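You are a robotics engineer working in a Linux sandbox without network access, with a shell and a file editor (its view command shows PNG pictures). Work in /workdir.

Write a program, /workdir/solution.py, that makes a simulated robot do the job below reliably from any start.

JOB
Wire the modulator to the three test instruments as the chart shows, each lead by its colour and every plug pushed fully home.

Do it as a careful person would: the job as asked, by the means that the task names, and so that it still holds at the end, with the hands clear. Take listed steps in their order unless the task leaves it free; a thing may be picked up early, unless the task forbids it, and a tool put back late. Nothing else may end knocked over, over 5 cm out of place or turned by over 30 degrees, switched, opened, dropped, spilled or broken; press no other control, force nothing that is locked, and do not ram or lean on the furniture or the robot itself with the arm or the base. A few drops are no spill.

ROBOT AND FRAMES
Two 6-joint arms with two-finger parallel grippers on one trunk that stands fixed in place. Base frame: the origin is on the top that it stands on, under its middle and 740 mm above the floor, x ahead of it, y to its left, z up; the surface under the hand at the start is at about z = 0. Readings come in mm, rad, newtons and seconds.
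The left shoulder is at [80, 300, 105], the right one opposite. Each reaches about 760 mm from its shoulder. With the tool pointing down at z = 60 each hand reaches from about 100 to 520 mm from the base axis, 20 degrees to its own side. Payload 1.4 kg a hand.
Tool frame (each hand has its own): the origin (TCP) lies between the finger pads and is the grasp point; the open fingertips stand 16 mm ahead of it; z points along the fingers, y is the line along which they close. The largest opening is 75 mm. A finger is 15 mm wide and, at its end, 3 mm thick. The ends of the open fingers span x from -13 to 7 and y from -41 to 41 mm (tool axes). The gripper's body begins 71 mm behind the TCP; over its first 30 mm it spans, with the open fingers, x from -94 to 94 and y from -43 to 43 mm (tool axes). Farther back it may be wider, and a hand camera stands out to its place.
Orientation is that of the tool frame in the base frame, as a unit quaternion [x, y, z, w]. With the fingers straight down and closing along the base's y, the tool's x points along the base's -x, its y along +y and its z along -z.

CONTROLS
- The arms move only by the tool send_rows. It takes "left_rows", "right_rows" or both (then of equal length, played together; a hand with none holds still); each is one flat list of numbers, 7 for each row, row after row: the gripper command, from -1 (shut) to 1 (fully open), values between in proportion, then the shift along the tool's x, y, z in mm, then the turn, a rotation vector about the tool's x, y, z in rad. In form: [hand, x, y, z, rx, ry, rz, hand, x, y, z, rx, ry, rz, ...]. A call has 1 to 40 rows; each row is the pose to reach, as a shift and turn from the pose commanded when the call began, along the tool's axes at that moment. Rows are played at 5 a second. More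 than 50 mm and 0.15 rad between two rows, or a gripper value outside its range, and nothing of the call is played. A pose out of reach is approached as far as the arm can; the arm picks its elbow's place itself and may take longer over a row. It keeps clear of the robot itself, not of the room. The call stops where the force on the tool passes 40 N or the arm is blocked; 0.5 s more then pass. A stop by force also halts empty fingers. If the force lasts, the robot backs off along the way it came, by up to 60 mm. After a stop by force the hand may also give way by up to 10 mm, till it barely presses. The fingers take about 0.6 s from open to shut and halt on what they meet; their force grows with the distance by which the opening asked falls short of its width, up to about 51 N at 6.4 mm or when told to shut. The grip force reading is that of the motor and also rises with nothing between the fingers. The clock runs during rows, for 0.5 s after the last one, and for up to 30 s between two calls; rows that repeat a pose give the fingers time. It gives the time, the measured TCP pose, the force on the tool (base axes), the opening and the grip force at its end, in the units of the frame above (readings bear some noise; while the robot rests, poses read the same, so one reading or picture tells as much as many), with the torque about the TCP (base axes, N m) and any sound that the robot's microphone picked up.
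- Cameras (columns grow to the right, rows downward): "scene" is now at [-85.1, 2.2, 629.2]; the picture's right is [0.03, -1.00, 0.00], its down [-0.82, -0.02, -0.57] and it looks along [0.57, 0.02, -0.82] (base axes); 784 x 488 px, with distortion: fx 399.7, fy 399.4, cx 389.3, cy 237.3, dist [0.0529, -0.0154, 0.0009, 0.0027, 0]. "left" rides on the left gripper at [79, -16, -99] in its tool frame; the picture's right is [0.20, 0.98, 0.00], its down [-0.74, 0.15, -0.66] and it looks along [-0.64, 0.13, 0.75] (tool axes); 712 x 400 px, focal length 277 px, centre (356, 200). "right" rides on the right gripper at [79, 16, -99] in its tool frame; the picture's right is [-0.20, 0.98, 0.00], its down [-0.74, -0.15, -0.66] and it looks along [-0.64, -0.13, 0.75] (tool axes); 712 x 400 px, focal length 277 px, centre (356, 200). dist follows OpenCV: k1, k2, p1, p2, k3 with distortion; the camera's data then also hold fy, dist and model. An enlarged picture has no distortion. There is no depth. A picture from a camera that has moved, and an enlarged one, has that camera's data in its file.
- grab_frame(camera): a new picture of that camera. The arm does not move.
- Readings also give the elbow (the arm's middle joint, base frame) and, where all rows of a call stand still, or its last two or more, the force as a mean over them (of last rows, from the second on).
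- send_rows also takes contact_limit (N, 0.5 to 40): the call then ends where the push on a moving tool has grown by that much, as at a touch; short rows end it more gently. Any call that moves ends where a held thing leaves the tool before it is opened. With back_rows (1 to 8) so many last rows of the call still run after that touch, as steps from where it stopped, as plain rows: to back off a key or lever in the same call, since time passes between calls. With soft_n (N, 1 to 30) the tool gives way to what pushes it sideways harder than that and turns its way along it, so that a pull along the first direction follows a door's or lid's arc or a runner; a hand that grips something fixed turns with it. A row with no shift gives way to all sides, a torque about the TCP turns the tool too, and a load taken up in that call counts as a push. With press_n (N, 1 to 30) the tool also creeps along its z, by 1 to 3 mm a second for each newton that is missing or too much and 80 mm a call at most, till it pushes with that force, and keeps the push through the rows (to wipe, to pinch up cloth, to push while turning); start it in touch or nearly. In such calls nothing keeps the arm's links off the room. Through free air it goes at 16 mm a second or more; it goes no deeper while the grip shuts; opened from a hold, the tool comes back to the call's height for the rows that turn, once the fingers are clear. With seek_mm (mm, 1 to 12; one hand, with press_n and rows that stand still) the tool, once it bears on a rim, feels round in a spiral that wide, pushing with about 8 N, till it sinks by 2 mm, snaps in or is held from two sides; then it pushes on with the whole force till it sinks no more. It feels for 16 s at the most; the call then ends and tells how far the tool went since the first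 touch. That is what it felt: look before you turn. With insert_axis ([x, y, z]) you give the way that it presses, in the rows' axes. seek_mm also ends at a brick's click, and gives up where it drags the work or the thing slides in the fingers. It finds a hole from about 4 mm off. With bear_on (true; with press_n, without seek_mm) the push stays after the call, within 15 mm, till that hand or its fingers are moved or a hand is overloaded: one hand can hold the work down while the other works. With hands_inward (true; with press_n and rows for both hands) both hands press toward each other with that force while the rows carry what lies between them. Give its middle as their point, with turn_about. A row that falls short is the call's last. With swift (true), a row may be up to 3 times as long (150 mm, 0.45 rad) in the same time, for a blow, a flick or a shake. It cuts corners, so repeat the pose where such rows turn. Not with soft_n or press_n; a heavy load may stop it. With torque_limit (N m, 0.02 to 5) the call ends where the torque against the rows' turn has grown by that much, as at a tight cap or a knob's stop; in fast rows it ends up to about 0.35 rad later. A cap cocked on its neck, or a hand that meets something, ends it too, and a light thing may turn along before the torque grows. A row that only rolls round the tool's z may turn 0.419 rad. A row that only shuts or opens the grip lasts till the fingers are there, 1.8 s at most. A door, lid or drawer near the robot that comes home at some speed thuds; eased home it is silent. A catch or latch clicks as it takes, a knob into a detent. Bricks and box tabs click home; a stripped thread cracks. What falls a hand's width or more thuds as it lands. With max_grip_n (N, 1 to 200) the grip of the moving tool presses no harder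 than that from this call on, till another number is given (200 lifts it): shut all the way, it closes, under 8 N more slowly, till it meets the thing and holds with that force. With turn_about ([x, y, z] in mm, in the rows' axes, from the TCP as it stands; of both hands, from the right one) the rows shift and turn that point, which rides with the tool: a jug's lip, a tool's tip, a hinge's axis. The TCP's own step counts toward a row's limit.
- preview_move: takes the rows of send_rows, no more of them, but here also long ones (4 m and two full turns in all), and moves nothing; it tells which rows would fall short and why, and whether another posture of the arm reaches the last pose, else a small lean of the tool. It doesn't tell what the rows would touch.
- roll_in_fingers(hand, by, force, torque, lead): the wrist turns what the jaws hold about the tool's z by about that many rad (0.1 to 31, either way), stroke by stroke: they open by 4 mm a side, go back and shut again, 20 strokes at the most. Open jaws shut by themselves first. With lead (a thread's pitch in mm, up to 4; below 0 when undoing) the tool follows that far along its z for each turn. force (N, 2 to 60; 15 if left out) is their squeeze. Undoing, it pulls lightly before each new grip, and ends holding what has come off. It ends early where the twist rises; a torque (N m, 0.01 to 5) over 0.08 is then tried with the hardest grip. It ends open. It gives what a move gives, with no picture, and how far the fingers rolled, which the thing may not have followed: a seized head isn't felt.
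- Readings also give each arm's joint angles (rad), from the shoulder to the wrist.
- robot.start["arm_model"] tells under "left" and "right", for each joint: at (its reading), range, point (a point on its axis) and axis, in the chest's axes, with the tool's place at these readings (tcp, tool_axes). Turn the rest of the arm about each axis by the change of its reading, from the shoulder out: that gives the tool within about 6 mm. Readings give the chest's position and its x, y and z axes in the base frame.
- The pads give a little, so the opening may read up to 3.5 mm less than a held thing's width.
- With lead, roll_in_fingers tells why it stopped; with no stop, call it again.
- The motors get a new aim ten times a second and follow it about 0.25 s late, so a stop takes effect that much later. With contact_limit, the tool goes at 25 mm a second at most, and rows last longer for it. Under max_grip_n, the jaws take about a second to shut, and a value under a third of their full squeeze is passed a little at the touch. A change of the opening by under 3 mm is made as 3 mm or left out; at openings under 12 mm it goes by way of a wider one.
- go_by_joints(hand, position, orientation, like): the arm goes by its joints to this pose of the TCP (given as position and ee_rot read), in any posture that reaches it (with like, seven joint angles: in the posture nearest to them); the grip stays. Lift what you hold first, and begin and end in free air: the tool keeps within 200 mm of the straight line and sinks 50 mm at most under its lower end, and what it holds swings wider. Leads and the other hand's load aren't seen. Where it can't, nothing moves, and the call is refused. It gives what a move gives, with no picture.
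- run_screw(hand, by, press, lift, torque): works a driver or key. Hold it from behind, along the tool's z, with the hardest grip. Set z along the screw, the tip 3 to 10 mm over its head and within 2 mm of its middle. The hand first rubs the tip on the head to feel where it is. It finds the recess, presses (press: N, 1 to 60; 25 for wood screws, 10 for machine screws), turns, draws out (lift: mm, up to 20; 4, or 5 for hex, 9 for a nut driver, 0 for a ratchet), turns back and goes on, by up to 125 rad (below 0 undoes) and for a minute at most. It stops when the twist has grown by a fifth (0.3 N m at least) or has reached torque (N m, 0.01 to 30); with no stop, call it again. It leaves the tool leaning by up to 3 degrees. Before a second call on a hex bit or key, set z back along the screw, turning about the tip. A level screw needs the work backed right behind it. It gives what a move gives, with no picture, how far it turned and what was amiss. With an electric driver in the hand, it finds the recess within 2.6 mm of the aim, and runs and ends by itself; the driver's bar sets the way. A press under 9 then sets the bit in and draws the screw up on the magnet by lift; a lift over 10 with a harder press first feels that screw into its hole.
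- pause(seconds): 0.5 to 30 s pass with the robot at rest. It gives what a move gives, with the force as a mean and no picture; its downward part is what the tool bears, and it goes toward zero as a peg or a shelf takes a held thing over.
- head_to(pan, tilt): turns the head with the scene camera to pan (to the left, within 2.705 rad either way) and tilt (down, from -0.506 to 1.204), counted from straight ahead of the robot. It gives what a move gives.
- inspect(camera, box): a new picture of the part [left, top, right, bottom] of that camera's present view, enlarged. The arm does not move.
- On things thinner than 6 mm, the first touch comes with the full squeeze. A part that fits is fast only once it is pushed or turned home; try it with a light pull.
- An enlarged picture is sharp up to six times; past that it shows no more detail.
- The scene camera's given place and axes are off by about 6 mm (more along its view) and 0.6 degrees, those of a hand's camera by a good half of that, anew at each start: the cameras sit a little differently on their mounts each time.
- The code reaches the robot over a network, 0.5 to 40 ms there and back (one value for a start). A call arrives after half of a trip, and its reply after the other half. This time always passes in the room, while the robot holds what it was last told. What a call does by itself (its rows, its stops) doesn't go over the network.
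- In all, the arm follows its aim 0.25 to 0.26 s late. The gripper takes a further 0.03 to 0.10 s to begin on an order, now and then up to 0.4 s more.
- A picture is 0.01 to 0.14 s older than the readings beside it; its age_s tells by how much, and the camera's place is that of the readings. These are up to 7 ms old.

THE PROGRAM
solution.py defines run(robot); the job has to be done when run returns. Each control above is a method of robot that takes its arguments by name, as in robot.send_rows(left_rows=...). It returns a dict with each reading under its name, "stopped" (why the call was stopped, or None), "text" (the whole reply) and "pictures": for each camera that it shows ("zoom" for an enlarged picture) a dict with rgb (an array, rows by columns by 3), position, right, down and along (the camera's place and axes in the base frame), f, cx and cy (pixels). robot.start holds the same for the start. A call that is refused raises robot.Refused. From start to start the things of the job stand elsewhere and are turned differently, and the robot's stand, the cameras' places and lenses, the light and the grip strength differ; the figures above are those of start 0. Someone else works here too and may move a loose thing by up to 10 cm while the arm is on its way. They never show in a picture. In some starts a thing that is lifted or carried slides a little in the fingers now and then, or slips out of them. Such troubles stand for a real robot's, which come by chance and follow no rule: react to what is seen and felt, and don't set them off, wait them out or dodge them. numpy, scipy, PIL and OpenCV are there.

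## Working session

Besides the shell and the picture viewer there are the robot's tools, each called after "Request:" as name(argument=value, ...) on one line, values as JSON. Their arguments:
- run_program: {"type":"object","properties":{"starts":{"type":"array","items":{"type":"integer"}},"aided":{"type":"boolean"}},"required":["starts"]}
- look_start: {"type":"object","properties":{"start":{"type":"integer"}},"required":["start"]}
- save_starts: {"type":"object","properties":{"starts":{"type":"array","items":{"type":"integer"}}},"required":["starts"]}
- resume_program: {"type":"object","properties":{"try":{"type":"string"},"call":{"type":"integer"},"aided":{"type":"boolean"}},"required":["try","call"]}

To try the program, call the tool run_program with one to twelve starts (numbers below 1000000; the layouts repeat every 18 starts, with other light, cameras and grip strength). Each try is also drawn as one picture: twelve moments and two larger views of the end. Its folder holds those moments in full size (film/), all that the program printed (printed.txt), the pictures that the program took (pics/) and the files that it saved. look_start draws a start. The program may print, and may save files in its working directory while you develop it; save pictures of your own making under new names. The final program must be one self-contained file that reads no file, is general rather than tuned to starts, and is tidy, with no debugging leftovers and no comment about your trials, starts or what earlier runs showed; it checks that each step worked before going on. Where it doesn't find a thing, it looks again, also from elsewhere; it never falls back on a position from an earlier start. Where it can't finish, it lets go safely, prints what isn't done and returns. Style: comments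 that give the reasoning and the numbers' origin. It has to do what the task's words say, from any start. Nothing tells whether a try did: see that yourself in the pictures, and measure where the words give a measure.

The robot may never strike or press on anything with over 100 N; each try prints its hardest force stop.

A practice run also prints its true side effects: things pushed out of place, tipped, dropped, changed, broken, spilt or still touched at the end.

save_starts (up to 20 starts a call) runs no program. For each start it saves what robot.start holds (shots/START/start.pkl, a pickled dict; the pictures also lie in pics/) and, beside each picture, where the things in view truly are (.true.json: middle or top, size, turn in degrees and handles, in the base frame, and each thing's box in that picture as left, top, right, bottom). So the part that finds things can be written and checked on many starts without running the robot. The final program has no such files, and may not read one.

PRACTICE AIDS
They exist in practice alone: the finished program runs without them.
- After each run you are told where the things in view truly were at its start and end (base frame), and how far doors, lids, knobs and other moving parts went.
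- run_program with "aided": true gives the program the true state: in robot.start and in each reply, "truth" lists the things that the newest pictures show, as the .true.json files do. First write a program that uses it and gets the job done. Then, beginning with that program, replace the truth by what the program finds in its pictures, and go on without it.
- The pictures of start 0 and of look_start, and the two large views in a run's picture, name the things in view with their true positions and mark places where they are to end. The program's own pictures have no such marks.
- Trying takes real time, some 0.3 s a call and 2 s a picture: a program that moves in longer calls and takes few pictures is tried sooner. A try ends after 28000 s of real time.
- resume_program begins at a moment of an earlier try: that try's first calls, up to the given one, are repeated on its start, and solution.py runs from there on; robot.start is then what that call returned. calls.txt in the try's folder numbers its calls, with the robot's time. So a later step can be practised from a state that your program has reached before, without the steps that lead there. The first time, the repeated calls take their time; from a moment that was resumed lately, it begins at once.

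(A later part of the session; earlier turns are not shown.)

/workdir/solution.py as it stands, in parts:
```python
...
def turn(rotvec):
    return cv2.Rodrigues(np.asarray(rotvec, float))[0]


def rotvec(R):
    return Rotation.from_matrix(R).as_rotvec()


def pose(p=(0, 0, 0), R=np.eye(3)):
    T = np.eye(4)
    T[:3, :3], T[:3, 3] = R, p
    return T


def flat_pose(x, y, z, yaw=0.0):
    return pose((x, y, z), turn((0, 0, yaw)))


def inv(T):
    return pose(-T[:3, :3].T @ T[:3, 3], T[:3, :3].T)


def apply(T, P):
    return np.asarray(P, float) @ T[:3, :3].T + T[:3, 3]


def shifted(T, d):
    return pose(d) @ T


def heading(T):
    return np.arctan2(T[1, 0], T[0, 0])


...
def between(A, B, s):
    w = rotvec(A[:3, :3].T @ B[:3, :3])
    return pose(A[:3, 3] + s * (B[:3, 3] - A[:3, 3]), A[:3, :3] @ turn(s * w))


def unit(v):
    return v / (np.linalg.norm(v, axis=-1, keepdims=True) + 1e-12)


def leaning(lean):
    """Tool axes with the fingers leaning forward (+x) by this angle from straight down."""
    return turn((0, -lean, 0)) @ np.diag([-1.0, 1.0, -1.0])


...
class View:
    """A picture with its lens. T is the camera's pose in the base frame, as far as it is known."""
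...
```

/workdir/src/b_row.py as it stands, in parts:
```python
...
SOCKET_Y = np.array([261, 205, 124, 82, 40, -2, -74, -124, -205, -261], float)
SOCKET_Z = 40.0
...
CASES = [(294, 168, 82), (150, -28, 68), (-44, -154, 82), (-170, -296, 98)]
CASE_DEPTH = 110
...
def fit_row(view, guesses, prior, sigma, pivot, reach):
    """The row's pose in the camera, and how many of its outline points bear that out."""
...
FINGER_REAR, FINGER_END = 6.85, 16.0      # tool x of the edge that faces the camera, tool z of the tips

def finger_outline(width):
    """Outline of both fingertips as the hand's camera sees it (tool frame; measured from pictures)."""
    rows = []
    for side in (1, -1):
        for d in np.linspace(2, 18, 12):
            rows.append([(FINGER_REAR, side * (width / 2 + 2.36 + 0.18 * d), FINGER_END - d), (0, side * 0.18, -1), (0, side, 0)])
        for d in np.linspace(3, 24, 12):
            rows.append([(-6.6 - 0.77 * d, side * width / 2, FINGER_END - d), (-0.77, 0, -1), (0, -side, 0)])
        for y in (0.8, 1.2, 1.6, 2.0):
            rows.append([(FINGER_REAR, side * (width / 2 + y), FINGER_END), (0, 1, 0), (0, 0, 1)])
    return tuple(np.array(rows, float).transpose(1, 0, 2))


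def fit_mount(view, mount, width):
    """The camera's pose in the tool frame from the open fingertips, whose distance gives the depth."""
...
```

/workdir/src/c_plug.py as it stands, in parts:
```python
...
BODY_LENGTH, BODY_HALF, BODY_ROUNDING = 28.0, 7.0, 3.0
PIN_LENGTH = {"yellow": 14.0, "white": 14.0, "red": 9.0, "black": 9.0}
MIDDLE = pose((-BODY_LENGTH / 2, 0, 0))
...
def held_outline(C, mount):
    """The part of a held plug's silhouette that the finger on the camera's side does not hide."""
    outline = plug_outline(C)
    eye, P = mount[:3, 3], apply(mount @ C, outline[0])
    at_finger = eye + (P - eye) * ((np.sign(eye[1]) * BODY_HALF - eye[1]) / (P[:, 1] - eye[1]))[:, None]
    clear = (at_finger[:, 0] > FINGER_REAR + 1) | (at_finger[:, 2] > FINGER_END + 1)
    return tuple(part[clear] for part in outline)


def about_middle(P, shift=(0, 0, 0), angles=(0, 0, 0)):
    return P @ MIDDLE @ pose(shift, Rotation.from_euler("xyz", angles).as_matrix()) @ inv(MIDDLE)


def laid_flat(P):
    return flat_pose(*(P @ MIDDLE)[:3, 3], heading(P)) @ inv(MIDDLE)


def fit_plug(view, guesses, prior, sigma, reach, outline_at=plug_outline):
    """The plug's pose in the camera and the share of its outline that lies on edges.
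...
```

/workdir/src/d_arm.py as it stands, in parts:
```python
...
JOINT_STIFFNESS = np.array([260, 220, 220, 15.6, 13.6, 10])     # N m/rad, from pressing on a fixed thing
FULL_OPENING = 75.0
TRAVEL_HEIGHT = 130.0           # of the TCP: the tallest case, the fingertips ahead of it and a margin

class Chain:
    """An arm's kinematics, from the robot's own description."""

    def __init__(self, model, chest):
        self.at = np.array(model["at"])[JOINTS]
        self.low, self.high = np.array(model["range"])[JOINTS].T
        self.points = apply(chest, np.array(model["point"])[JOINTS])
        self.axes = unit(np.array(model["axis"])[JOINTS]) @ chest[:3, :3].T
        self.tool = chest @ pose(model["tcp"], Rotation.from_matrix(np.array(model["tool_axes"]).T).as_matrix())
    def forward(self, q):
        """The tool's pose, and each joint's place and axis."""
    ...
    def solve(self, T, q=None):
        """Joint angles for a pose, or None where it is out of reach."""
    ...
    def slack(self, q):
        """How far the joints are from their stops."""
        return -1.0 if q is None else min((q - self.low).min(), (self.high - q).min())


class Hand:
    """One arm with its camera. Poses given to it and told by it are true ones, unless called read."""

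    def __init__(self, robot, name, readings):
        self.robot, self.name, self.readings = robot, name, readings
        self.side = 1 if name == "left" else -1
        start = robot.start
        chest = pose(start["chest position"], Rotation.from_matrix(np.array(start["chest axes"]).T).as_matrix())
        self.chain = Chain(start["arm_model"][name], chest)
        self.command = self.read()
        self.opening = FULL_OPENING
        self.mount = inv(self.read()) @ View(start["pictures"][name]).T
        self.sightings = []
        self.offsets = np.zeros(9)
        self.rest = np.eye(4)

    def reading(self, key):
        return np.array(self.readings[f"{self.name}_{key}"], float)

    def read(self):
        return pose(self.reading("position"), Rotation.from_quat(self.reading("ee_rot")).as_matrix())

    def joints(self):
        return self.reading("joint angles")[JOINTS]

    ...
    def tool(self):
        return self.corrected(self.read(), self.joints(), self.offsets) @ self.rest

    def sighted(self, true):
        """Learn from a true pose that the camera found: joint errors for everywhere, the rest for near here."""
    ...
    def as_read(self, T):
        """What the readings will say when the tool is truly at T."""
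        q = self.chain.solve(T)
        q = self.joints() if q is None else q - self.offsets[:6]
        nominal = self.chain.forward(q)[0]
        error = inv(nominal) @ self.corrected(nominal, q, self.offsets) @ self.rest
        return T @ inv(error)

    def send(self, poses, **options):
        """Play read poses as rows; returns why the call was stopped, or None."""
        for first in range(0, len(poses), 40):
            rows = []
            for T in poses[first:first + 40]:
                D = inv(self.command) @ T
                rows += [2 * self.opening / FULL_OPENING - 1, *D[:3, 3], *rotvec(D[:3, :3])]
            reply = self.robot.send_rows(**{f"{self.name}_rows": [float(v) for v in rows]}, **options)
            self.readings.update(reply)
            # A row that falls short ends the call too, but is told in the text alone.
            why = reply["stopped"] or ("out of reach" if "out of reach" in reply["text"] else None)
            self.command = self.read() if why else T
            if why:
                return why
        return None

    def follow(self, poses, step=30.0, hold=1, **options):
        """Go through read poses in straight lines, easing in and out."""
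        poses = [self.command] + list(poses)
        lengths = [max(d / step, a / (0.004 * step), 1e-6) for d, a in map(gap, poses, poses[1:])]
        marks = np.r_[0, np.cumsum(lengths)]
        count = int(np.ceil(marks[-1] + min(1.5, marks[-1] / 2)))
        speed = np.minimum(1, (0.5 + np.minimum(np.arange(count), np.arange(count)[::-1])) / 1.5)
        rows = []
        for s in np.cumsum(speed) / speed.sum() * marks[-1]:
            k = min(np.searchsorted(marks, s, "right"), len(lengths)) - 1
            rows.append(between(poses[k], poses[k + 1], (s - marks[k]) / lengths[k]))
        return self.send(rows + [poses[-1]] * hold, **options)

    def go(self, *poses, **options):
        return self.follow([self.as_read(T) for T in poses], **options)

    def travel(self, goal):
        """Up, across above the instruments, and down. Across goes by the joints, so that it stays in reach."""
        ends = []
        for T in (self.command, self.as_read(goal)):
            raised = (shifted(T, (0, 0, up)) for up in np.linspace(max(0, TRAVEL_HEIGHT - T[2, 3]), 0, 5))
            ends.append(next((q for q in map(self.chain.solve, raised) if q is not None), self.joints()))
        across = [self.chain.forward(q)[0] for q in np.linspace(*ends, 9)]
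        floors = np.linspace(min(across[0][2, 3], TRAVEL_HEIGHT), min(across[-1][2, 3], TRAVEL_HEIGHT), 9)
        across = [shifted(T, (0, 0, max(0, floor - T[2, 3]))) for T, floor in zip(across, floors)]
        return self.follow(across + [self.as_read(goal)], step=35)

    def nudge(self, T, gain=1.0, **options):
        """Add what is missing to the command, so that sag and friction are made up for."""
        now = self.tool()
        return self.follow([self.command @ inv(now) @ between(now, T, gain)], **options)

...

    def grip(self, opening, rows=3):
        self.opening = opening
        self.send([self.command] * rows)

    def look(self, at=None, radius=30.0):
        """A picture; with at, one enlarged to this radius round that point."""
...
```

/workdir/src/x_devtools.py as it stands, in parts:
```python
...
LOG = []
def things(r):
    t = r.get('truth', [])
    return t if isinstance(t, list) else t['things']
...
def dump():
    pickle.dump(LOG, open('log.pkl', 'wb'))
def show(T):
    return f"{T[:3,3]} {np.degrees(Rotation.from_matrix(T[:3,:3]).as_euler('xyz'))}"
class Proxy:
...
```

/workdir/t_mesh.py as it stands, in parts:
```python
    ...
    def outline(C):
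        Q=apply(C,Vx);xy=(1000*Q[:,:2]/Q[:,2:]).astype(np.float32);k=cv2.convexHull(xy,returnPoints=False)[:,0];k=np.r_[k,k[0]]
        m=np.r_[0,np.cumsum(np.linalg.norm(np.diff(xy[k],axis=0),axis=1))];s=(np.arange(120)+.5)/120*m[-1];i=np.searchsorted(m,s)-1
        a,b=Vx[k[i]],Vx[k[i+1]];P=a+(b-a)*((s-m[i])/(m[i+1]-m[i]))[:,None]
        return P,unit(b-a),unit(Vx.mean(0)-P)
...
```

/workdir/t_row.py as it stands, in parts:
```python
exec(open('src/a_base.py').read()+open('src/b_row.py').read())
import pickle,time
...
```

View /workdir/pics/m.png

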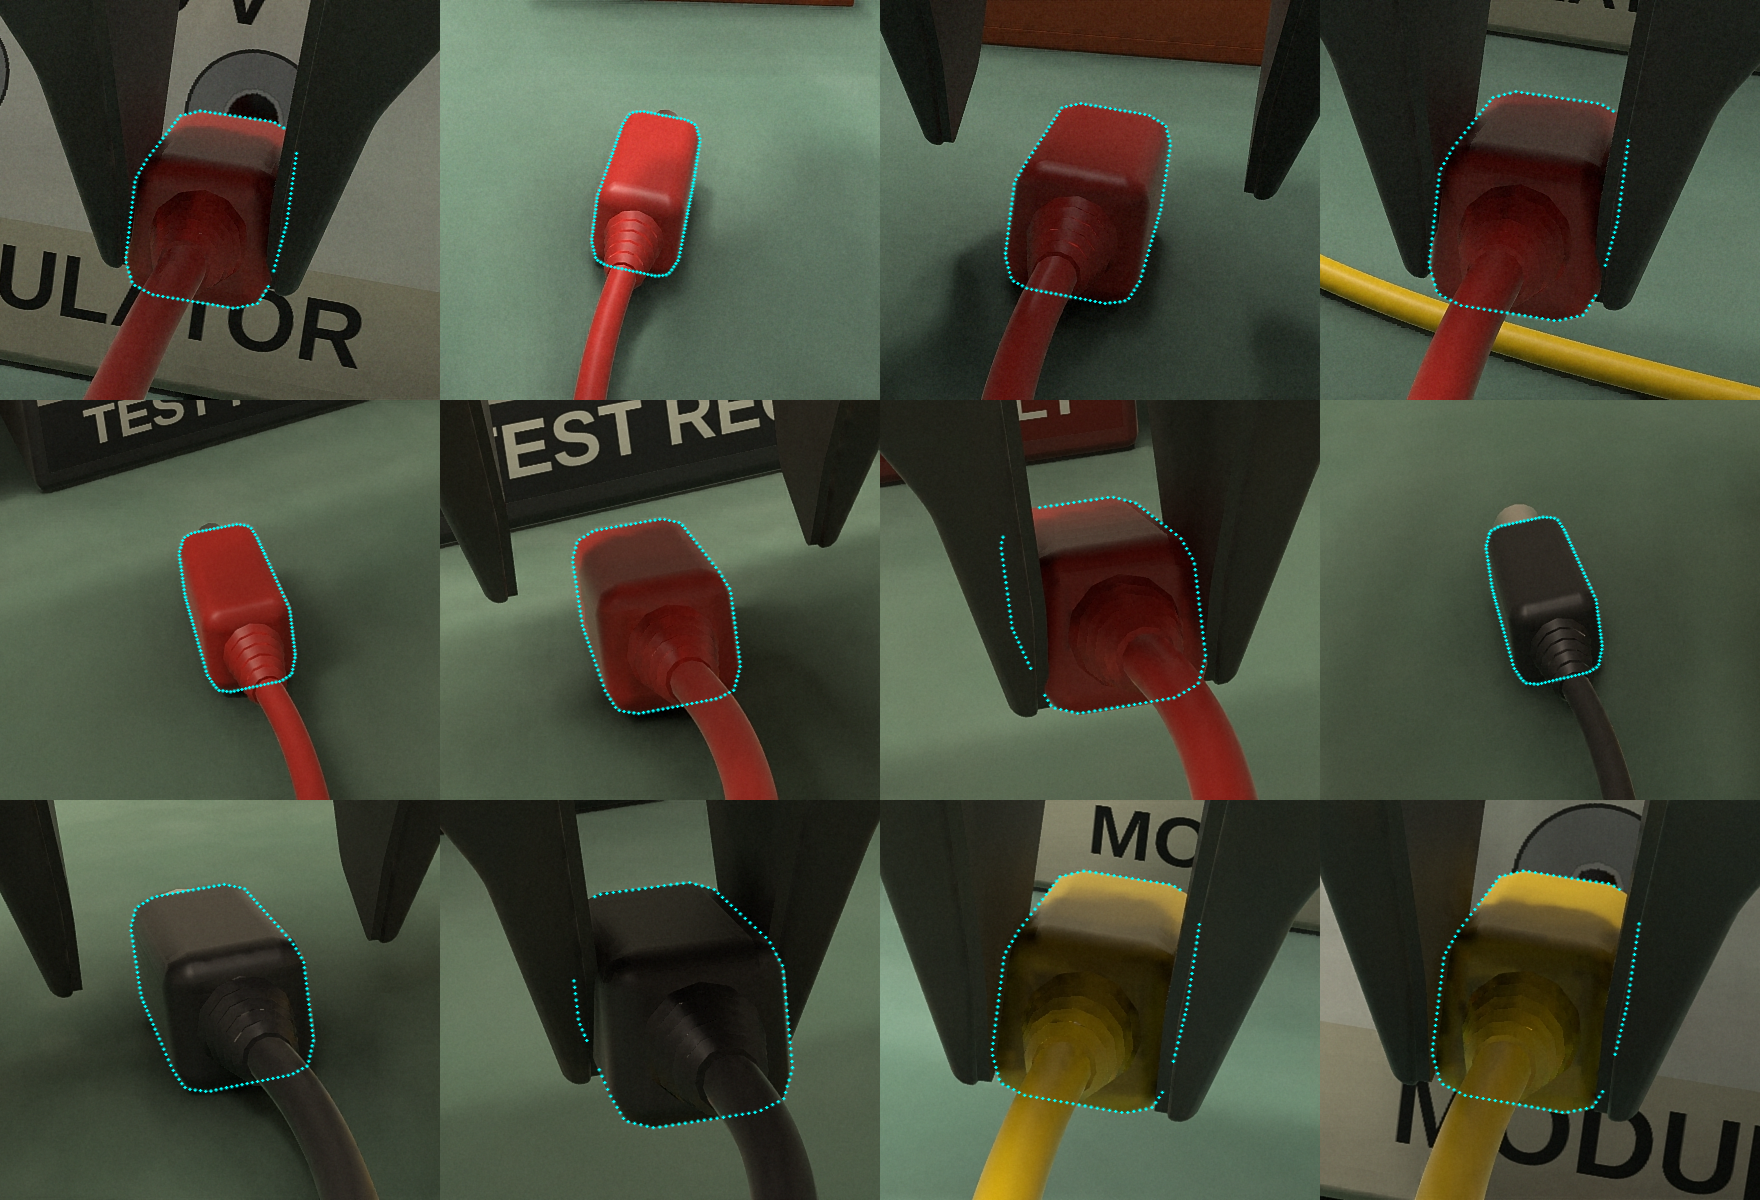

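```bash
cd /workdir; python3 - <<'E'
s=open('src/c_plug.py').read()
a=s.index("    eye, P = mount[:3, 3]");b=s.index("def about_middle")
s=s[:a]+'''    P = apply(mount @ C, outline[0])
    x, y, z = (P + np.arange(2.0, 50)[:, None, None] * unit(mount[:3, 3] - P)).transpose(2, 0, 1)
    into_finger = y * np.sign(mount[1, 3]) - BODY_HALF + 0.5
    hidden = (into_finger > 0) & (into_finger < finger_thickness(z)) & (x < FINGER_REAR + 1) & (z < FINGER_END + 1)
    return tuple(part[~hidden.any(0)] for part in outline)


'''+s[b:]
open('src/c_plug.py','w').write(s)
s=open('src/b_row.py').read()
s=s.replace('''def finger_outline(width):''','''def finger_thickness(z):
    return 2.36 + 0.18 * (FINGER_END - z)


def finger_outline(width):''').replace("(width / 2 + 2.36 + 0.18 * d)","(width / 2 + finger_thickness(FINGER_END - d))")
open('src/b_row.py','w').write(s)

s=open('src/d_arm.py').read()
s=s.replace('''class Chain:''','''class Setback(Exception):
    """A step did not work; the hand withdraws and the job is planned afresh."""


class Chain:''')
s=s.replace('''        return -1.0 if q is None else min((q - self.low).min(), (self.high - q).min())
''','''        return -1.0 if q is None else min((q - self.low).min(), (self.high - q).min())

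    def wound_up(self, q, force, point):
        """The angles to command so that the soft joints stay at q and press with this force at this point."""
        _, points, axes = self.forward(q)
        return q + np.cross(axes, point - points) @ force / 1000 / JOINT_STIFFNESS
''')
a=s.index("    def send(self");b=s.index("    def follow(")
s=s[:a]+'''    def rows(self, poses):
        steps = [inv(self.command) @ T for T in poses]
        grip = 2 * self.opening / FULL_OPENING - 1
        return {f"{self.name}_rows": [float(v) for D in steps for v in (grip, *D[:3, 3], *rotvec(D[:3, :3]))]}

    def send(self, poses, **options):
        """Play read poses as rows."""
        for first in range(0, len(poses), 40):
            part = poses[first:first + 40]
            try:
                reply = self.robot.send_rows(**self.rows(part), **options)
            except self.robot.Refused as refusal:
                raise Setback(f"move refused: {refusal}")
            self.readings.update(reply)
            self.snaps += "snap" in reply["text"]
            # A row that falls short ends the call too, but is told in the text alone.
            why = reply["stopped"] or ("out of reach" if "out of reach" in reply["text"] else None)
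            self.command = self.read() if why else part[-1]
            if why:
                raise Setback(why)

'''+s[b:]
a=s.index("    def travel(self");b=s.index("    def nudge(")
s=s[:a]+'''    def route(self, start, goal, height):
        """Up to this height, across, and down. Across goes by the joints, so that it stays in reach."""
        ends = []
        for T in (start, goal):
            raised = (shifted(T, (0, 0, up)) for up in np.linspace(max(0, height - T[2, 3]), 0, 5))
            ends.append(next((q for q in map(self.chain.solve, raised) if q is not None), self.joints()))
        across = [self.chain.forward(q)[0] for q in np.linspace(*ends, 13)]
        floors = np.linspace(min(across[0][2, 3], height), min(across[-1][2, 3], height), 13)
        return [shifted(T, (0, 0, max(0, floor - T[2, 3]))) for T, floor in zip(across, floors)] + [goal]

    def travel(self, goal, height=TRAVEL_HEIGHT, step=35.0):
        self.follow(self.route(self.command, self.as_read(goal), height), step)

'''+s[b:]
a=s.index("    def nudge(");b=s.index("    def grip(")
s=s[:a]+'''    def nudge(self, T, gain=1.0, extra=np.eye(4)):
        """Add what is missing to the command, so that sag and friction are made up for."""
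        now = self.tool()
        self.follow([self.command @ inv(now) @ between(now, T, gain) @ extra], step=15)

    def wind_up(self, force, point):
        """The change of command that presses with this much more force at a point."""
        q = self.joints()
        return inv(self.chain.forward(q)[0]) @ self.chain.forward(self.chain.wound_up(q, force, point))[0]

'''+s[b:]
s=s.replace("        return self.send(rows + [poses[-1]] * hold, **options)","        self.send(rows + [poses[-1]] * hold, **options)").replace("        return self.follow([self.as_read(T) for T in poses], **options)","        self.follow([self.as_read(T) for T in poses], **options)")
s=s.replace("        self.sightings = []","        self.snaps = 0\n        self.sightings = []")
open('src/d_arm.py','w').write(s)
E
cat > src/f_job.py <<'E'


# ---------------------------------------------------------------- the job

# The fingers are broad plates: upright they would meet the cases' top edges before the plug is home,
# and leaning much more than this the hand's camera would meet the mat.
LEAN = np.radians(40)
GRASP = pose((-30, 0, 10), leaning(LEAN))     # the tool in the plug's frame: tips on the rear half of the body
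HOVER = 55.0                                  # the highest place from which the hand's camera still sees the plug
# The held plug is measured here (socket frame): nose down, so that bare mat lies behind its outline.
CHECKPOINT = pose((-100, 0, -4), turn((0, 0.35, 0)))
MIN_SLACK = 0.1                               # rad: covers the joints' zero errors and sag
MAX_PUSH = 34.0                               # N: the firmest plugs need 30, and the robot stops at 40


def hand_points(opening):
    """Points on the fingers (measured from pictures) and on the gripper's body (as given), tool frame."""
    plate = [(x, z) for z in np.arange(FINGER_END, -55, -8)
             for x in np.linspace(FINGER_REAR, np.interp(z, (-50, -31, 16), (-94, -53, -7)), 6)]
    fingers = [(x, side * (opening / 2 + finger_thickness(z)), z) for x, z in plate for side in (1, -1)]
    return np.array(fingers + list(product(np.linspace(-94, 94, 9), (-43, 0, 43), (-71, -101))))


class Job:
    def __init__(self, robot):
        self.robot, self.readings = robot, dict(robot.start)
        self.hands = [Hand(robot, name, self.readings) for name in ("left", "right")]
        self.row = None
        self.wiring = {}        # colour: its two sockets
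        self.plugged = {}       # socket: colour
        self.serves = {}        # socket: the hands that can push a plug into it
        self.failures = []      # colour, place and hand of each pick that came to nothing

    # ------------------------------------------------------------ getting one's bearings

    def socket(self, k):
        return self.row @ pose((0, SOCKET_Y[k], SOCKET_Z))

    def park(self, hand):
        """Out to the side, where the arm hides nothing of the leads."""
        hand.travel(flat_pose(290, hand.side * 500, 200, hand.side * 0.7) @ pose(R=leaning(0.5)), step=45)

    def sight(self, hand):
        """Find the tool's true pose from the instruments' fronts in its camera."""
        view = hand.look()
        C = inv(view.T) @ self.row
        pivot = apply(inv(self.row), hand.tool()[:3, 3])
        # The wide search allows for the 6 degrees by which an arm may be off before it has been sighted.
        wide = [pose((0, 0, dz), turn((0, 0, a))) @ C for a in np.radians(range(-6, 7, 2)) for dz in (-10, 0, 10)]
        for guesses, reach in [([C], 12), (wide, 40)][not hand.sightings:]:
            found, good = fit_row(view, guesses, C, (0.05,) * 3 + (10,) * 3, pivot, reach)
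            if good.sum() > 90:
                hand.sighted(self.row @ inv(found) @ inv(hand.mount))
                return True
        return False

    def calibrate(self, hand):
        """The camera's place from the fingertips against the mat, then the joints' errors from the row."""
        for y in (280, 200, 120):
            hand.travel(pose((self.row[0, 3] - 150, hand.side * y, 130), leaning(0.2)))
            mount, share = fit_mount(hand.look(apply(hand.tool(), (5, 0, 8))), hand.mount, FULL_OPENING)
            if share > 0.45:
                hand.mount = mount
                break
        for y, yaw in ((200, 0), (60, -0.3), (-40, 0.4)):
            hand.go(self.row @ flat_pose(-110, hand.side * y, 80, hand.side * yaw) @ pose(R=leaning(0.6)))
            self.sight(hand)
        if not hand.sightings:
            raise Setback(f"the {hand.name} camera does not find the instruments")

    # ------------------------------------------------------------ planning

    def clear(self, T, opening=30.0, colour=None):
        """Whether the hand at T, and a plug in it, keep off the cases and the plugs that are in."""
        points = hand_points(opening)
        if colour:
            points = np.r_[points, apply(inv(GRASP), [(x, 0, z) for x in (PIN_LENGTH[colour], 0) for z in (-7, 7)])]
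        x, y, z = apply(inv(self.row) @ T, points).T
        boxes = [(0, CASE_DEPTH, right, left, 0, top) for left, right, top in CASES]
        boxes += [(-45, 0, SOCKET_Y[k] - 8, SOCKET_Y[k] + 8, 30, 48) for k in self.plugged]
        margin = 4
        return not any(((x > x0 - margin) & (x < x1 + margin) & (y > y0 - margin) & (y < y1 + margin)
                        & (z > z0 - margin) & (z < z1 + margin)).any() for x0, x1, y0, y1, z0, z1 in boxes)

    def ease(self, hand, G):
        """How well a hand can come down to a grasp G: the joints' slack, or -1."""
        if not all(self.clear(shifted(G, (0, 0, up))) for up in np.arange(0, HOVER + 1, 11)):
            return -1.0
        q = hand.chain.solve(G)
        return -1.0 if q is None else min(hand.chain.slack(q), hand.chain.slack(hand.chain.solve(shifted(G, (0, 0, HOVER)), q)))

    def socket_ease(self, hand, k):
        S, chain = self.socket(k), hand.chain
        postures = [chain.solve(S @ P @ GRASP) for P in (np.eye(4), pose((-40, 0, 0)), CHECKPOINT)]
        if postures[0] is not None:
            postures.append(chain.wound_up(postures[0], MAX_PUSH * S[:3, 0], S[:3, 3]))
        return min(map(chain.slack, postures))

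    def open_sockets(self, colour):
        return [k for k in self.wiring[colour] if k not in self.plugged]

    def failed(self, colour, P, hand):
        return sum((1 if h is hand else 0.5) for c, place, h in self.failures
                   if c == colour and np.linalg.norm(place - P[:3, 3]) < 25)

    def direct_moves(self, plugs):
        """Every way to take a plug from where it lies to a socket, with how good it is."""
        for (colour, P), hand in product(plugs, self.hands):
            sockets = self.open_sockets(colour)
            ease = self.ease(hand, P @ GRASP) if any(hand in self.serves[k] for k in sockets) else -1
            if ease < MIN_SLACK:
                continue
            others = [Q for c, Q in plugs if c == colour and Q is not P]
            for k in sockets:
                if hand not in self.serves[k]:
                    continue
                # A lead is finished before the next is begun. Its ends keep their sides, so that it is not
                # twisted, and plugs near the fronts go first, before loops of cord come to lie on them.
                score = min(ease, 0.4) + 2 * (len(sockets) == 1) - 1.5 * self.failed(colour, P, hand)
                score += apply(inv(self.row), P[:3, 3])[0] / 400
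                if len(sockets) == 2:
                    lies_left = P[1, 3] > others[0][1, 3] if others else np.sin(heading(P)) > 0
                    score -= lies_left != (k == min(sockets))
                yield score, colour, P, hand, GRASP, k

    # ------------------------------------------------------------ picking up and putting down

    def find_plug(self, hand, P, near):
        """The plug's pose from the hand's camera, looked for round P."""
        view = hand.look((P @ MIDDLE)[:3, 3], 22 if near else 32)
        C = inv(view.T) @ P
        if near:
            turns = [(0, pitch, yaw) for pitch in (-0.05, 0, 0.05) for yaw in (-0.05, 0, 0.05)]
            guesses = [about_middle(C, (x, 0, 0), angles) for x in (-5, 0, 5) for angles in turns]
        else:
            guesses = [about_middle(C, angles=(roll, pitch, yaw)) for yaw in np.arange(-0.42, 0.43, 0.07)
                       for roll, pitch in ((0, -0.15), (0, 0), (0, 0.15), (-0.5, 0), (0.5, 0))]
        found, share = fit_plug(view, guesses, C, (0.1, 0.1, 0.3, 10, 10, 4), 70)
        if share < 0.5:
            raise Setback("the plug is not where it was seen")
        return view.T @ found

    def pick(self, hand, colour, P, grasp):
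        """Take the plug up; returns its pose in the tool frame."""
        hand.opening = 30.0
        hand.travel(shifted(P @ grasp, (0, 0, HOVER)))
        P = self.find_plug(hand, P, near=False)
        hand.nudge(shifted(laid_flat(P) @ grasp, (0, 0, 15)))
        P = self.find_plug(hand, P, near=True)
        G = laid_flat(P) @ grasp
        if not self.clear(G, 22):
            raise Setback("there is no room for the fingers")
        # A narrow opening, so that a cord beside the plug stays outside the fingers.
        hand.opening = 23.0
        hand.nudge(shifted(G, (0, 0, 5)))
        hand.nudge(G)
        held = inv(hand.tool()) @ laid_flat(P)
        hand.grip(0.0, 4)
        # The pads give, so the 14 mm body reads about 12.8; with a cord caught beside it, more.
        if not 11.5 < hand.reading("grip_width") < 14.5:
            hand.grip(26.0)
            raise Setback("the fingers did not close on the plug alone")
        x, _, z = apply(grasp @ held, MIDDLE[:3, 3]) - MIDDLE[:3, 3]
        return inv(grasp) @ pose((x, 0, z))

    def carry(self, hand, colour, goal):
        """As low as the way allows, so as not to strain the cord."""
        for height in (70, 100, TRAVEL_HEIGHT + 10):
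            if all(self.clear(T, 14, colour) for T in hand.route(hand.tool(), goal, height)):
                break
        hand.travel(goal, height, step=22)

    # ------------------------------------------------------------ plugging in

    def measure_held(self, hand, held):
        """The plug's pose in the tool frame, or None. The fingers fix its y, its roll and its yaw."""
        view = hand.look(apply(hand.tool() @ held, MIDDLE[:3, 3]), 18)
        C = inv(hand.mount) @ held
        guesses = [about_middle(C, (x, 0, 0), (0, pitch, 0)) for x in range(-8, 9, 4) for pitch in np.arange(-0.25, 0.26, 0.05)]
        found, share = fit_plug(view, guesses, C, (0.01, 0.1, 0.005, 3, 0.1, 3), 60, lambda C: held_outline(C, hand.mount))
        return hand.mount @ found if share > 0.5 else None

    def enter(self, hand, tip, S):
        """Bring the pin to the hole and on until it bears, steering by the camera. tip: its pose in the tool."""
        def place():
            self.sight(hand)
            return (inv(S) @ hand.tool() @ tip)[:3, 3]

        def aim(depth):
            return S @ pose((depth, 0, 0)) @ inv(tip)

        hand.go(aim(-30), aim(-15), step=20)
        now = place()
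        for depth in (-9, -6, -5, -5):
            hand.nudge(aim(depth), 0.85)
            now = place()
            if depth > -7 and np.hypot(*now[1:]) < 0.8:
                break
        sag = inv(hand.tool()) @ hand.command
        # The arm is so soft that a command 5 mm beyond a touch presses with only 2 or 3 N.
        behind = 0.0
        for _ in range(10):
            hand.nudge(aim(now[0] + 4), 0.75)
            before, now = now, place()
            behind = max(0.0, behind + 3 - (now[0] - before[0]))
            if behind > 4.5:
                break
        return sag

    def push(self, hand, tip, S):
        """Push straight, harder step by step, until the plug snaps home."""
        snaps = hand.snaps
        line = apply(inv(S) @ hand.tool(), tip[:3, 3])
        before = line[0]
        for _ in range(12):
            now = apply(inv(S) @ hand.tool(), tip[:3, 3])
            force = -hand.reading("contact_force") @ S[:3, 0]
            if hand.snaps > snaps or force > MAX_PUSH or np.hypot(*(now - line)[1:]) > 4:
                break
            try:
                hand.nudge(S @ pose((2 * now[0] - before, *line[1:])) @ inv(tip), 0.7, hand.wind_up(4 * S[:3, 0], S[:3, 3]))
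            except Setback:
                break
            before = now[0]
        return hand.snaps > snaps

    def plug_in(self, hand, colour, held, k):
        S, pin = self.socket(k), PIN_LENGTH[colour]
        self.carry(hand, colour, S @ CHECKPOINT @ GRASP)
        for attempt, aside in enumerate(((0, 0), (0, 0), (0, 1.5), (0, -1.5))):
            if attempt:
                hand.go(S @ pose((0, 0, 6 * (-1) ** attempt)) @ CHECKPOINT @ GRASP, step=20)
            measured = self.measure_held(hand, held)
            if measured is None:
                continue
            held = measured
            if not self.clear(S @ inv(held), 14):
                raise Setback("the plug sits too far back in the fingers")
            tip = held @ pose((pin, 0, 0))
            sag = self.enter(hand, tip, S @ pose((0, *aside)))
            home = self.push(hand, tip, S)
            # Take the strain out of the arm first, or it would jump when the fingers open.
            hand.follow([S @ pose((pin if home else -15, 0, 0)) @ inv(tip) @ sag], step=12)
            if home:
                self.plugged[k] = colour
                hand.grip(26.0)
                hand.follow([hand.command @ pose((0, 0, -45))], step=15)
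                return
        raise Setback("the plug does not go in")

    # ------------------------------------------------------------ the whole

    def work(self):
        self.prepare()
        for k in sum(self.wiring.values(), ()):
            self.serves[k] = [hand for hand in self.hands if self.socket_ease(hand, k) > MIN_SLACK]
        for _ in range(20):
            plugs = self.survey()
            if len(self.plugged) == len(self.serves):
                return
            moves = list(self.direct_moves(plugs))
            if not moves:
                return
            _, colour, P, hand, grasp, k = max(moves, key=lambda move: move[0])
            try:
                held = self.pick(hand, colour, P, grasp)
                self.plug_in(hand, colour, held, k)
                print(f"{colour} plug is home in socket {k}")
            except Setback as setback:
                print(f"{colour} plug: {setback}")
                self.failures.append((colour, P[:3, 3], hand))
                hand.grip(26.0)
            self.park(hand)
E
cat > src/x_dev.py <<'E'

def wrap(owner,name,after=None,before=None):
    get=(lambda:owner[name]) if isinstance(owner,dict) else (lambda:getattr(owner,name))
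    f=get()
    def g(*a,**k):
        if before: before(*a,**k)
        r=f(*a,**k)
        if after: after(r,*a,**k)
        return r
    if isinstance(owner,dict): owner[name]=g
    else: setattr(owner,name,g)
D={}
def keep(tag,view,**kw):
    LOG.append(dict(tag=tag,png=cv2.imencode('.png',view.rgb.astype(np.uint8))[1],f=view.f,centre=view.centre,T=view.T,dist=view.dist,n=D['robot'].n,**kw))
def tell(h,tag=''):
    extra=[l[:90] for l in h.readings['text'].split('\n') if not l.startswith(('left_','right_','chest','head','t:','left joints','right joints','stops so'))]
    print('    ',tag,show(inv(D['S'])@h.tool()@D['tip']) if D.get('S') is not None else show(h.tool()),'F',h.reading('contact_force'),*extra)
def a_fit(r,view,guesses,prior,sigma,reach,outline_at=None):
    keep('held' if outline_at else 'find',view,C=r[0],prior=prior,share=r[1],name=D.get('colour'),mount=D['hand'].mount)
    print('  ','held' if outline_at else 'find',show(inv(prior)@r[0]),round(r[1],2),'#',D['robot'].n)
wrap(globals(),'fit_plug',a_fit)
wrap(globals(),'fit_mount',lambda r,v,m,w:(print('mount',r[0][:3,3],round(r[1],2)),keep('mount',v,mount=m)))
def b_pick(s,hand,colour,P,grasp):
    D.update(hand=hand,colour=colour,S=None);print('== pick',colour,hand.name,show(P),'#',D['robot'].n,'t',s.readings['t'])
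wrap(Job,'pick',lambda r,s,hand,*a:print('   picked',show(a[2]@r),hand.reading('grip_width'),hand.reading('contact_force')),b_pick)
wrap(Job,'enter',before=lambda s,hand,tip,S:D.update(S=S,tip=tip))
wrap(Job,'sight',lambda r,s,hand:tell(hand,'sight' if r else 'SIGHT FAILED') if D.get('S') is not None or not r else None)
wrap(Job,'push',lambda r,s,hand,*a:(D.update(push=False),tell(hand,f'pushed {r}')),lambda *a:D.update(push=True))
wrap(Hand,'wind_up',before=lambda h,*a:tell(h,'push'))
wrap(Hand,'grip',before=lambda h,o,*a:tell(h,'open') if o>0 else None)
def true_plugs(r):
    return [(t['name'].split()[0],flat_pose(*t['centre'],np.radians(t['yaw']+90))@pose((t['size'][2]/2-PIN_LENGTH[t['name'].split()[0]],0,0))) for t in things(r) if t['name'].endswith(' plug') and t['centre'][2]<28]
def aided_prepare(s):
    t=[t for t in things(s.robot.start) if 'tray' in t['name']][0]['centre']
    s.row=flat_pose(t[0]+55,t[1]-444,0);s.wiring=dict(yellow=(0,3),white=(1,2),red=(4,7),black=(5,8))
    for h in s.hands: s.park(h)
    for h in s.hands: s.calibrate(h);s.park(h)
    keep('chart',View(s.robot.inspect(camera='scene',box=[250,0,540,180])['pictures']['zoom']))
def aided_survey(s):
    r=s.robot.grab_frame(camera='scene');keep('scene',View(r['pictures']['scene']),truth=things(r),q=[h.joints() for h in s.hands],row=s.row,plugged=dict(s.plugged))
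    for box in ([60,170,452,414],[332,170,724,414]): keep('tile',View(s.robot.inspect(camera='scene',box=box)['pictures']['zoom']))
    return true_plugs(r)
def run(robot):
    robot=D['robot']=Proxy(robot);job=Job(robot)
    Job.prepare,Job.survey=aided_prepare,aided_survey
    try: job.work()
    finally: print('END plugged',job.plugged,{k:[h.name[0] for h in v] for k,v in job.serves.items()});dump()
E
cat > build.sh <<'E'
#!/bin/bash
cat src/[a-g]_*.py src/x_devtools.py src/$1.py > solution.py
E
./build.sh x_dev; python3 -c "import solution"
```

```text
(no output)
```

Request:
run_program(starts=[0,1,2], aided=true)

```text
start 0: the program crashed; ended at 0 s after 1 calls; force stops 0; side effects: none; picture: runs/017_start0/film.png
truly, at the start (base frame, mm): yellow lead middle [322.0, -64.0, 3.0]; yellow plug middle [400.0, 158.0, 7.0], turned -34.0 degrees; yellow plug middle [280.0, -293.0, 7.0], turned -172.0 degrees; white lead middle [178.0, 93.0, 3.0]; white plug middle [249.0, 317.0, 7.0], turned -33.0 degrees; white plug middle [145.0, -140.0, 7.0], turned -173.0 degrees; red lead middle [326.0, 89.0, 3.0]; red plug middle [360.0, 318.0, 7.0], turned -22.0 degrees; red plug middle [361.0, -131.0, 7.0], turned -143.0 degrees; black lead middle [290.0, -24.0, 4.0]; black plug middle [280.0, 208.0, 7.0], turned -14.0 degrees; black plug middle [332.0, -255.0, 7.0], turned -159.0 degrees; reject tray middle [395.0, 465.0, 14.0], turned -90.0 degrees; capacitor holder middle [280.0, 500.0, 6.0], turned -90.0 degrees; red thumb nut middle [328.0, 592.0, 110.0], turned -90.0 degrees; spacer sleeve middle [328.0, 592.0, 85.0], turned -90.0 degrees
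truly, at the end (base frame, mm): yellow lead middle [322.0, -64.0, 3.0]; yellow plug middle [400.0, 158.0, 7.0], turned -34.0 degrees; yellow plug middle [280.0, -293.0, 7.0], turned -172.0 degrees; white lead middle [178.0, 93.0, 3.0]; white plug middle [249.0, 317.0, 7.0], turned -33.0 degrees; white plug middle [145.0, -140.0, 7.0], turned -173.0 degrees; red lead middle [326.0, 89.0, 3.0]; red plug middle [360.0, 318.0, 7.0], turned -22.0 degrees; red plug middle [361.0, -131.0, 7.0], turned -143.0 degrees; black lead middle [290.0, -24.0, 4.0]; black plug middle [280.0, 208.0, 7.0], turned -14.0 degrees; black plug middle [332.0, -255.0, 7.0], turned -159.0 degrees; reject tray middle [395.0, 465.0, 14.0], turned -90.0 degrees; capacitor holder middle [280.0, 500.0, 6.0], turned -90.0 degrees; red thumb nut middle [328.0, 592.0, 110.0], turned -90.0 degrees; spacer sleeve middle [328.0, 592.0, 85.0], turned -90.0 degrees
END plugged {} {}
Traceback (most recent call last):
  File "solution.py", line 474, in send
    reply = self.robot.send_rows(**self.rows(part), **options)
  File "solution.py", line 836, in call
    r = getattr(s.r, name)(**kw)
Refused: row 5 steps farther than a row can; nothing moved

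During handling of the above exception, another exception occurred:

Traceback (most recent call last):
  File "solution.py", line 888, in run
    try: job.work()
         ~~~~~~~~^^
  File "solution.py", line 796, in work
    self.prepare()
    ~~~~~~~~~~~~^^
  File "solution.py", line 878, in aided_prepare
    for h in s.hands: s.park(h)
                      ~~~~~~^^^
  File "solution.py", line 583, in park
    hand.travel(flat_pose(290, hand.side * 500, 200, hand.side * 0.7) @ pose(R=leaning(0.5)), step=45)
    ~~~~~~~~~~~^^^^^^^^^^^^^^^^^^^^^^^^^^^^^^^^^^^^^^^^^^^^^^^^^^^^^^^^^^^^^^^^^^^^^^^^^^^^^^^^^^^^^^^
  File "solution.py", line 512, in travel
    self.follow(self.route(self.command, self.as_read(goal), height), step)
    ~~~~~~~~~~~^^^^^^^^^^^^^^^^^^^^^^^^^^^^^^^^^^^^^^^^^^^^^^^^^^^^^^^^^^^^
  File "solution.py", line 496, in follow
    self.send(rows + [poses[-1]] * hold, **options)
    ~~~~~~~~~^^^^^^^^^^^^^^^^^^^^^^^^^^^^^^^^^^^^^^
  File "solution.py", line 476, in send
    raise Setback(f"move refused: {refusal}")
<run_path>.Setback: move refused: row 5 steps farther than a row can; nothing moved

start 1: the program crashed; ended at 0 s after 1 calls; force stops 0; side effects: none; picture: runs/017_start1/film.png
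truly, at the start (base frame, mm): yellow lead middle [305.0, 103.0, 3.0]; yellow plug middle [332.0, 337.0, 7.0], turned -22.0 degrees; yellow plug middle [317.0, -131.0, 7.0], turned -162.0 degrees; white lead middle [175.0, 120.0, 3.0]; white plug middle [197.0, 354.0, 7.0], turned -21.0 degrees; white plug middle [191.0, -114.0, 7.0], turned -161.0 degrees; red lead middle [345.0, 10.0, 3.0]; red plug middle [361.0, 243.0, 7.0], turned -19.0 degrees; red plug middle [366.0, -221.0, 7.0], turned -159.0 degrees; black lead middle [230.0, 41.0, 3.0]; black plug middle [232.0, 273.0, 7.0], turned -16.0 degrees; black plug middle [265.0, -189.0, 7.0], turned -156.0 degrees; reject tray middle [395.0, 465.0, 14.0], turned -90.0 degrees; capacitor holder middle [280.0, 500.0, 6.0], turned -90.0 degrees; red thumb nut middle [328.0, 592.0, 110.0], turned -90.0 degrees; spacer sleeve middle [328.0, 592.0, 85.0], turned -90.0 degrees
truly, at the end (base frame, mm): yellow lead middle [305.0, 103.0, 3.0]; yellow plug middle [332.0, 337.0, 7.0], turned -22.0 degrees; yellow plug middle [317.0, -131.0, 7.0], turned -162.0 degrees; white lead middle [175.0, 120.0, 3.0]; white plug middle [197.0, 354.0, 7.0], turned -21.0 degrees; white plug middle [191.0, -114.0, 7.0], turned -161.0 degrees; red lead middle [345.0, 10.0, 3.0]; red plug middle [361.0, 243.0, 7.0], turned -19.0 degrees; red plug middle [366.0, -221.0, 7.0], turned -159.0 degrees; black lead middle [230.0, 41.0, 3.0]; black plug middle [232.0, 273.0, 7.0], turned -16.0 degrees; black plug middle [265.0, -189.0, 7.0], turned -156.0 degrees; reject tray middle [395.0, 465.0, 14.0], turned -90.0 degrees; capacitor holder middle [280.0, 500.0, 6.0], turned -90.0 degrees; red thumb nut middle [328.0, 592.0, 110.0],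 turned -90.0 degrees; spacer sleeve middle [328.0, 592.0, 85.0], turned -90.0 degrees
END plugged {} {}
Traceback (most recent call last):
  File "solution.py", line 474, in send
    reply = self.robot.send_rows(**self.rows(part), **options)
  File "solution.py", line 836, in call
    r = getattr(s.r, name)(**kw)
Refused: row 5 steps farther than a row can; nothing moved

During handling of the above exception, another exception occurred:

Traceback (most recent call last):
  File "solution.py", line 888, in run
    try: job.work()
         ~~~~~~~~^^
  File "solution.py", line 796, in work
    self.prepare()
    ~~~~~~~~~~~~^^
  File "solution.py", line 878, in aided_prepare
    for h in s.hands: s.park(h)
                      ~~~~~~^^^
  File "solution.py", line 583, in park
    hand.travel(flat_pose(290, hand.side * 500, 200, hand.side * 0.7) @ pose(R=leaning(0.5)), step=45)
    ~~~~~~~~~~~^^^^^^^^^^^^^^^^^^^^^^^^^^^^^^^^^^^^^^^^^^^^^^^^^^^^^^^^^^^^^^^^^^^^^^^^^^^^^^^^^^^^^^^
  File "solution.py", line 512, in travel
    self.follow(self.route(self.command, self.as_read(goal), height), step)
    ~~~~~~~~~~~^^^^^^^^^^^^^^^^^^^^^^^^^^^^^^^^^^^^^^^^^^^^^^^^^^^^^^^^^^^^
  File "solution.py", line 496, in follow
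    self.send(rows + [poses[-1]] * hold, **options)
    ~~~~~~~~~^^^^^^^^^^^^^^^^^^^^^^^^^^^^^^^^^^^^^^
  File "solution.py", line 476, in send
    raise Setback(f"move refused: {refusal}")
<run_path>.Setback: move refused: row 5 steps farther than a row can; nothing moved

start 2: the program crashed; ended at 0 s after 1 calls; force stops 0; side effects: none; picture: runs/017_start2/film.png
truly, at the start (base frame, mm): yellow lead middle [255.0, -18.0, 4.0]; yellow plug middle [275.0, 216.0, 7.0], turned -17.0 degrees; yellow plug middle [276.0, -251.0, 7.0], turned -160.0 degrees; white lead middle [141.0, -33.0, 3.0]; white plug middle [173.0, 200.0, 7.0], turned -23.0 degrees; white plug middle [148.0, -268.0, 7.0], turned -163.0 degrees; red lead middle [309.0, -96.0, 3.0]; red plug middle [305.0, 137.0, 7.0], turned -14.0 degrees; red plug middle [350.0, -325.0, 7.0], turned -155.0 degrees; black lead middle [253.0, 13.0, 3.0]; black plug middle [220.0, 239.0, 7.0], turned -15.0 degrees; black plug middle [334.0, -206.0, 7.0], turned -148.0 degrees; reject tray middle [345.0, 415.0, 14.0], turned -90.0 degrees; red thumb nut middle [278.0, 542.0, 110.0], turned -90.0 degrees; spacer sleeve middle [278.0, 542.0, 85.0], turned -90.0 degrees; slotted guard middle [278.0, 600.0, 95.0], turned -90.0 degrees
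truly, at the end (base frame, mm): yellow lead middle [255.0, -18.0, 4.0]; yellow plug middle [275.0, 216.0, 7.0], turned -17.0 degrees; yellow plug middle [276.0, -251.0, 7.0], turned -160.0 degrees; white lead middle [141.0, -33.0, 3.0]; white plug middle [173.0, 200.0, 7.0], turned -23.0 degrees; white plug middle [148.0, -268.0, 7.0], turned -163.0 degrees; red lead middle [309.0, -96.0, 3.0]; red plug middle [305.0, 137.0, 7.0], turned -14.0 degrees; red plug middle [350.0, -325.0, 7.0], turned -155.0 degrees; black lead middle [253.0, 13.0, 3.0]; black plug middle [220.0, 239.0, 7.0], turned -15.0 degrees; black plug middle [334.0, -206.0, 7.0], turned -148.0 degrees; reject tray middle [345.0, 415.0, 14.0], turned -90.0 degrees; red thumb nut middle [278.0, 542.0, 110.0], turned -90.0 degrees; spacer sleeve middle [278.0, 542.0, 85.0], turned -90.0 degrees; slotted guard middle [278.0, 600.0, 95.0], turned -90.0 degrees
END plugged {} {}
Traceback (most recent call last):
  File "solution.py", line 474, in send
    reply = self.robot.send_rows(**self.rows(part), **options)
  File "solution.py", line 836, in call
    r = getattr(s.r, name)(**kw)
Refused: row 5 steps farther than a row can; nothing moved

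During handling of the above exception, another exception occurred:

Traceback (most recent call last):
  File "solution.py", line 888, in run
    try: job.work()
         ~~~~~~~~^^
  File "solution.py", line 796, in work
    self.prepare()
    ~~~~~~~~~~~~^^
  File "solution.py", line 878, in aided_prepare
    for h in s.hands: s.park(h)
                      ~~~~~~^^^
  File "solution.py", line 583, in park
    hand.travel(flat_pose(290, hand.side * 500, 200, hand.side * 0.7) @ pose(R=leaning(0.5)), step=45)
    ~~~~~~~~~~~^^^^^^^^^^^^^^^^^^^^^^^^^^^^^^^^^^^^^^^^^^^^^^^^^^^^^^^^^^^^^^^^^^^^^^^^^^^^^^^^^^^^^^^
  File "solution.py", line 512, in travel
    self.follow(self.route(self.command, self.as_read(goal), height), step)
    ~~~~~~~~~~~^^^^^^^^^^^^^^^^^^^^^^^^^^^^^^^^^^^^^^^^^^^^^^^^^^^^^^^^^^^^
  File "solution.py", line 496, in follow
    self.send(rows + [poses[-1]] * hold, **options)
    ~~~~~~~~~^^^^^^^^^^^^^^^^^^^^^^^^^^^^^^^^^^^^^^
  File "solution.py", line 476, in send
    raise Setback(f"move refused: {refusal}")
<run_path>.Setback: move refused: row 5 steps farther than a row can; nothing moved
```

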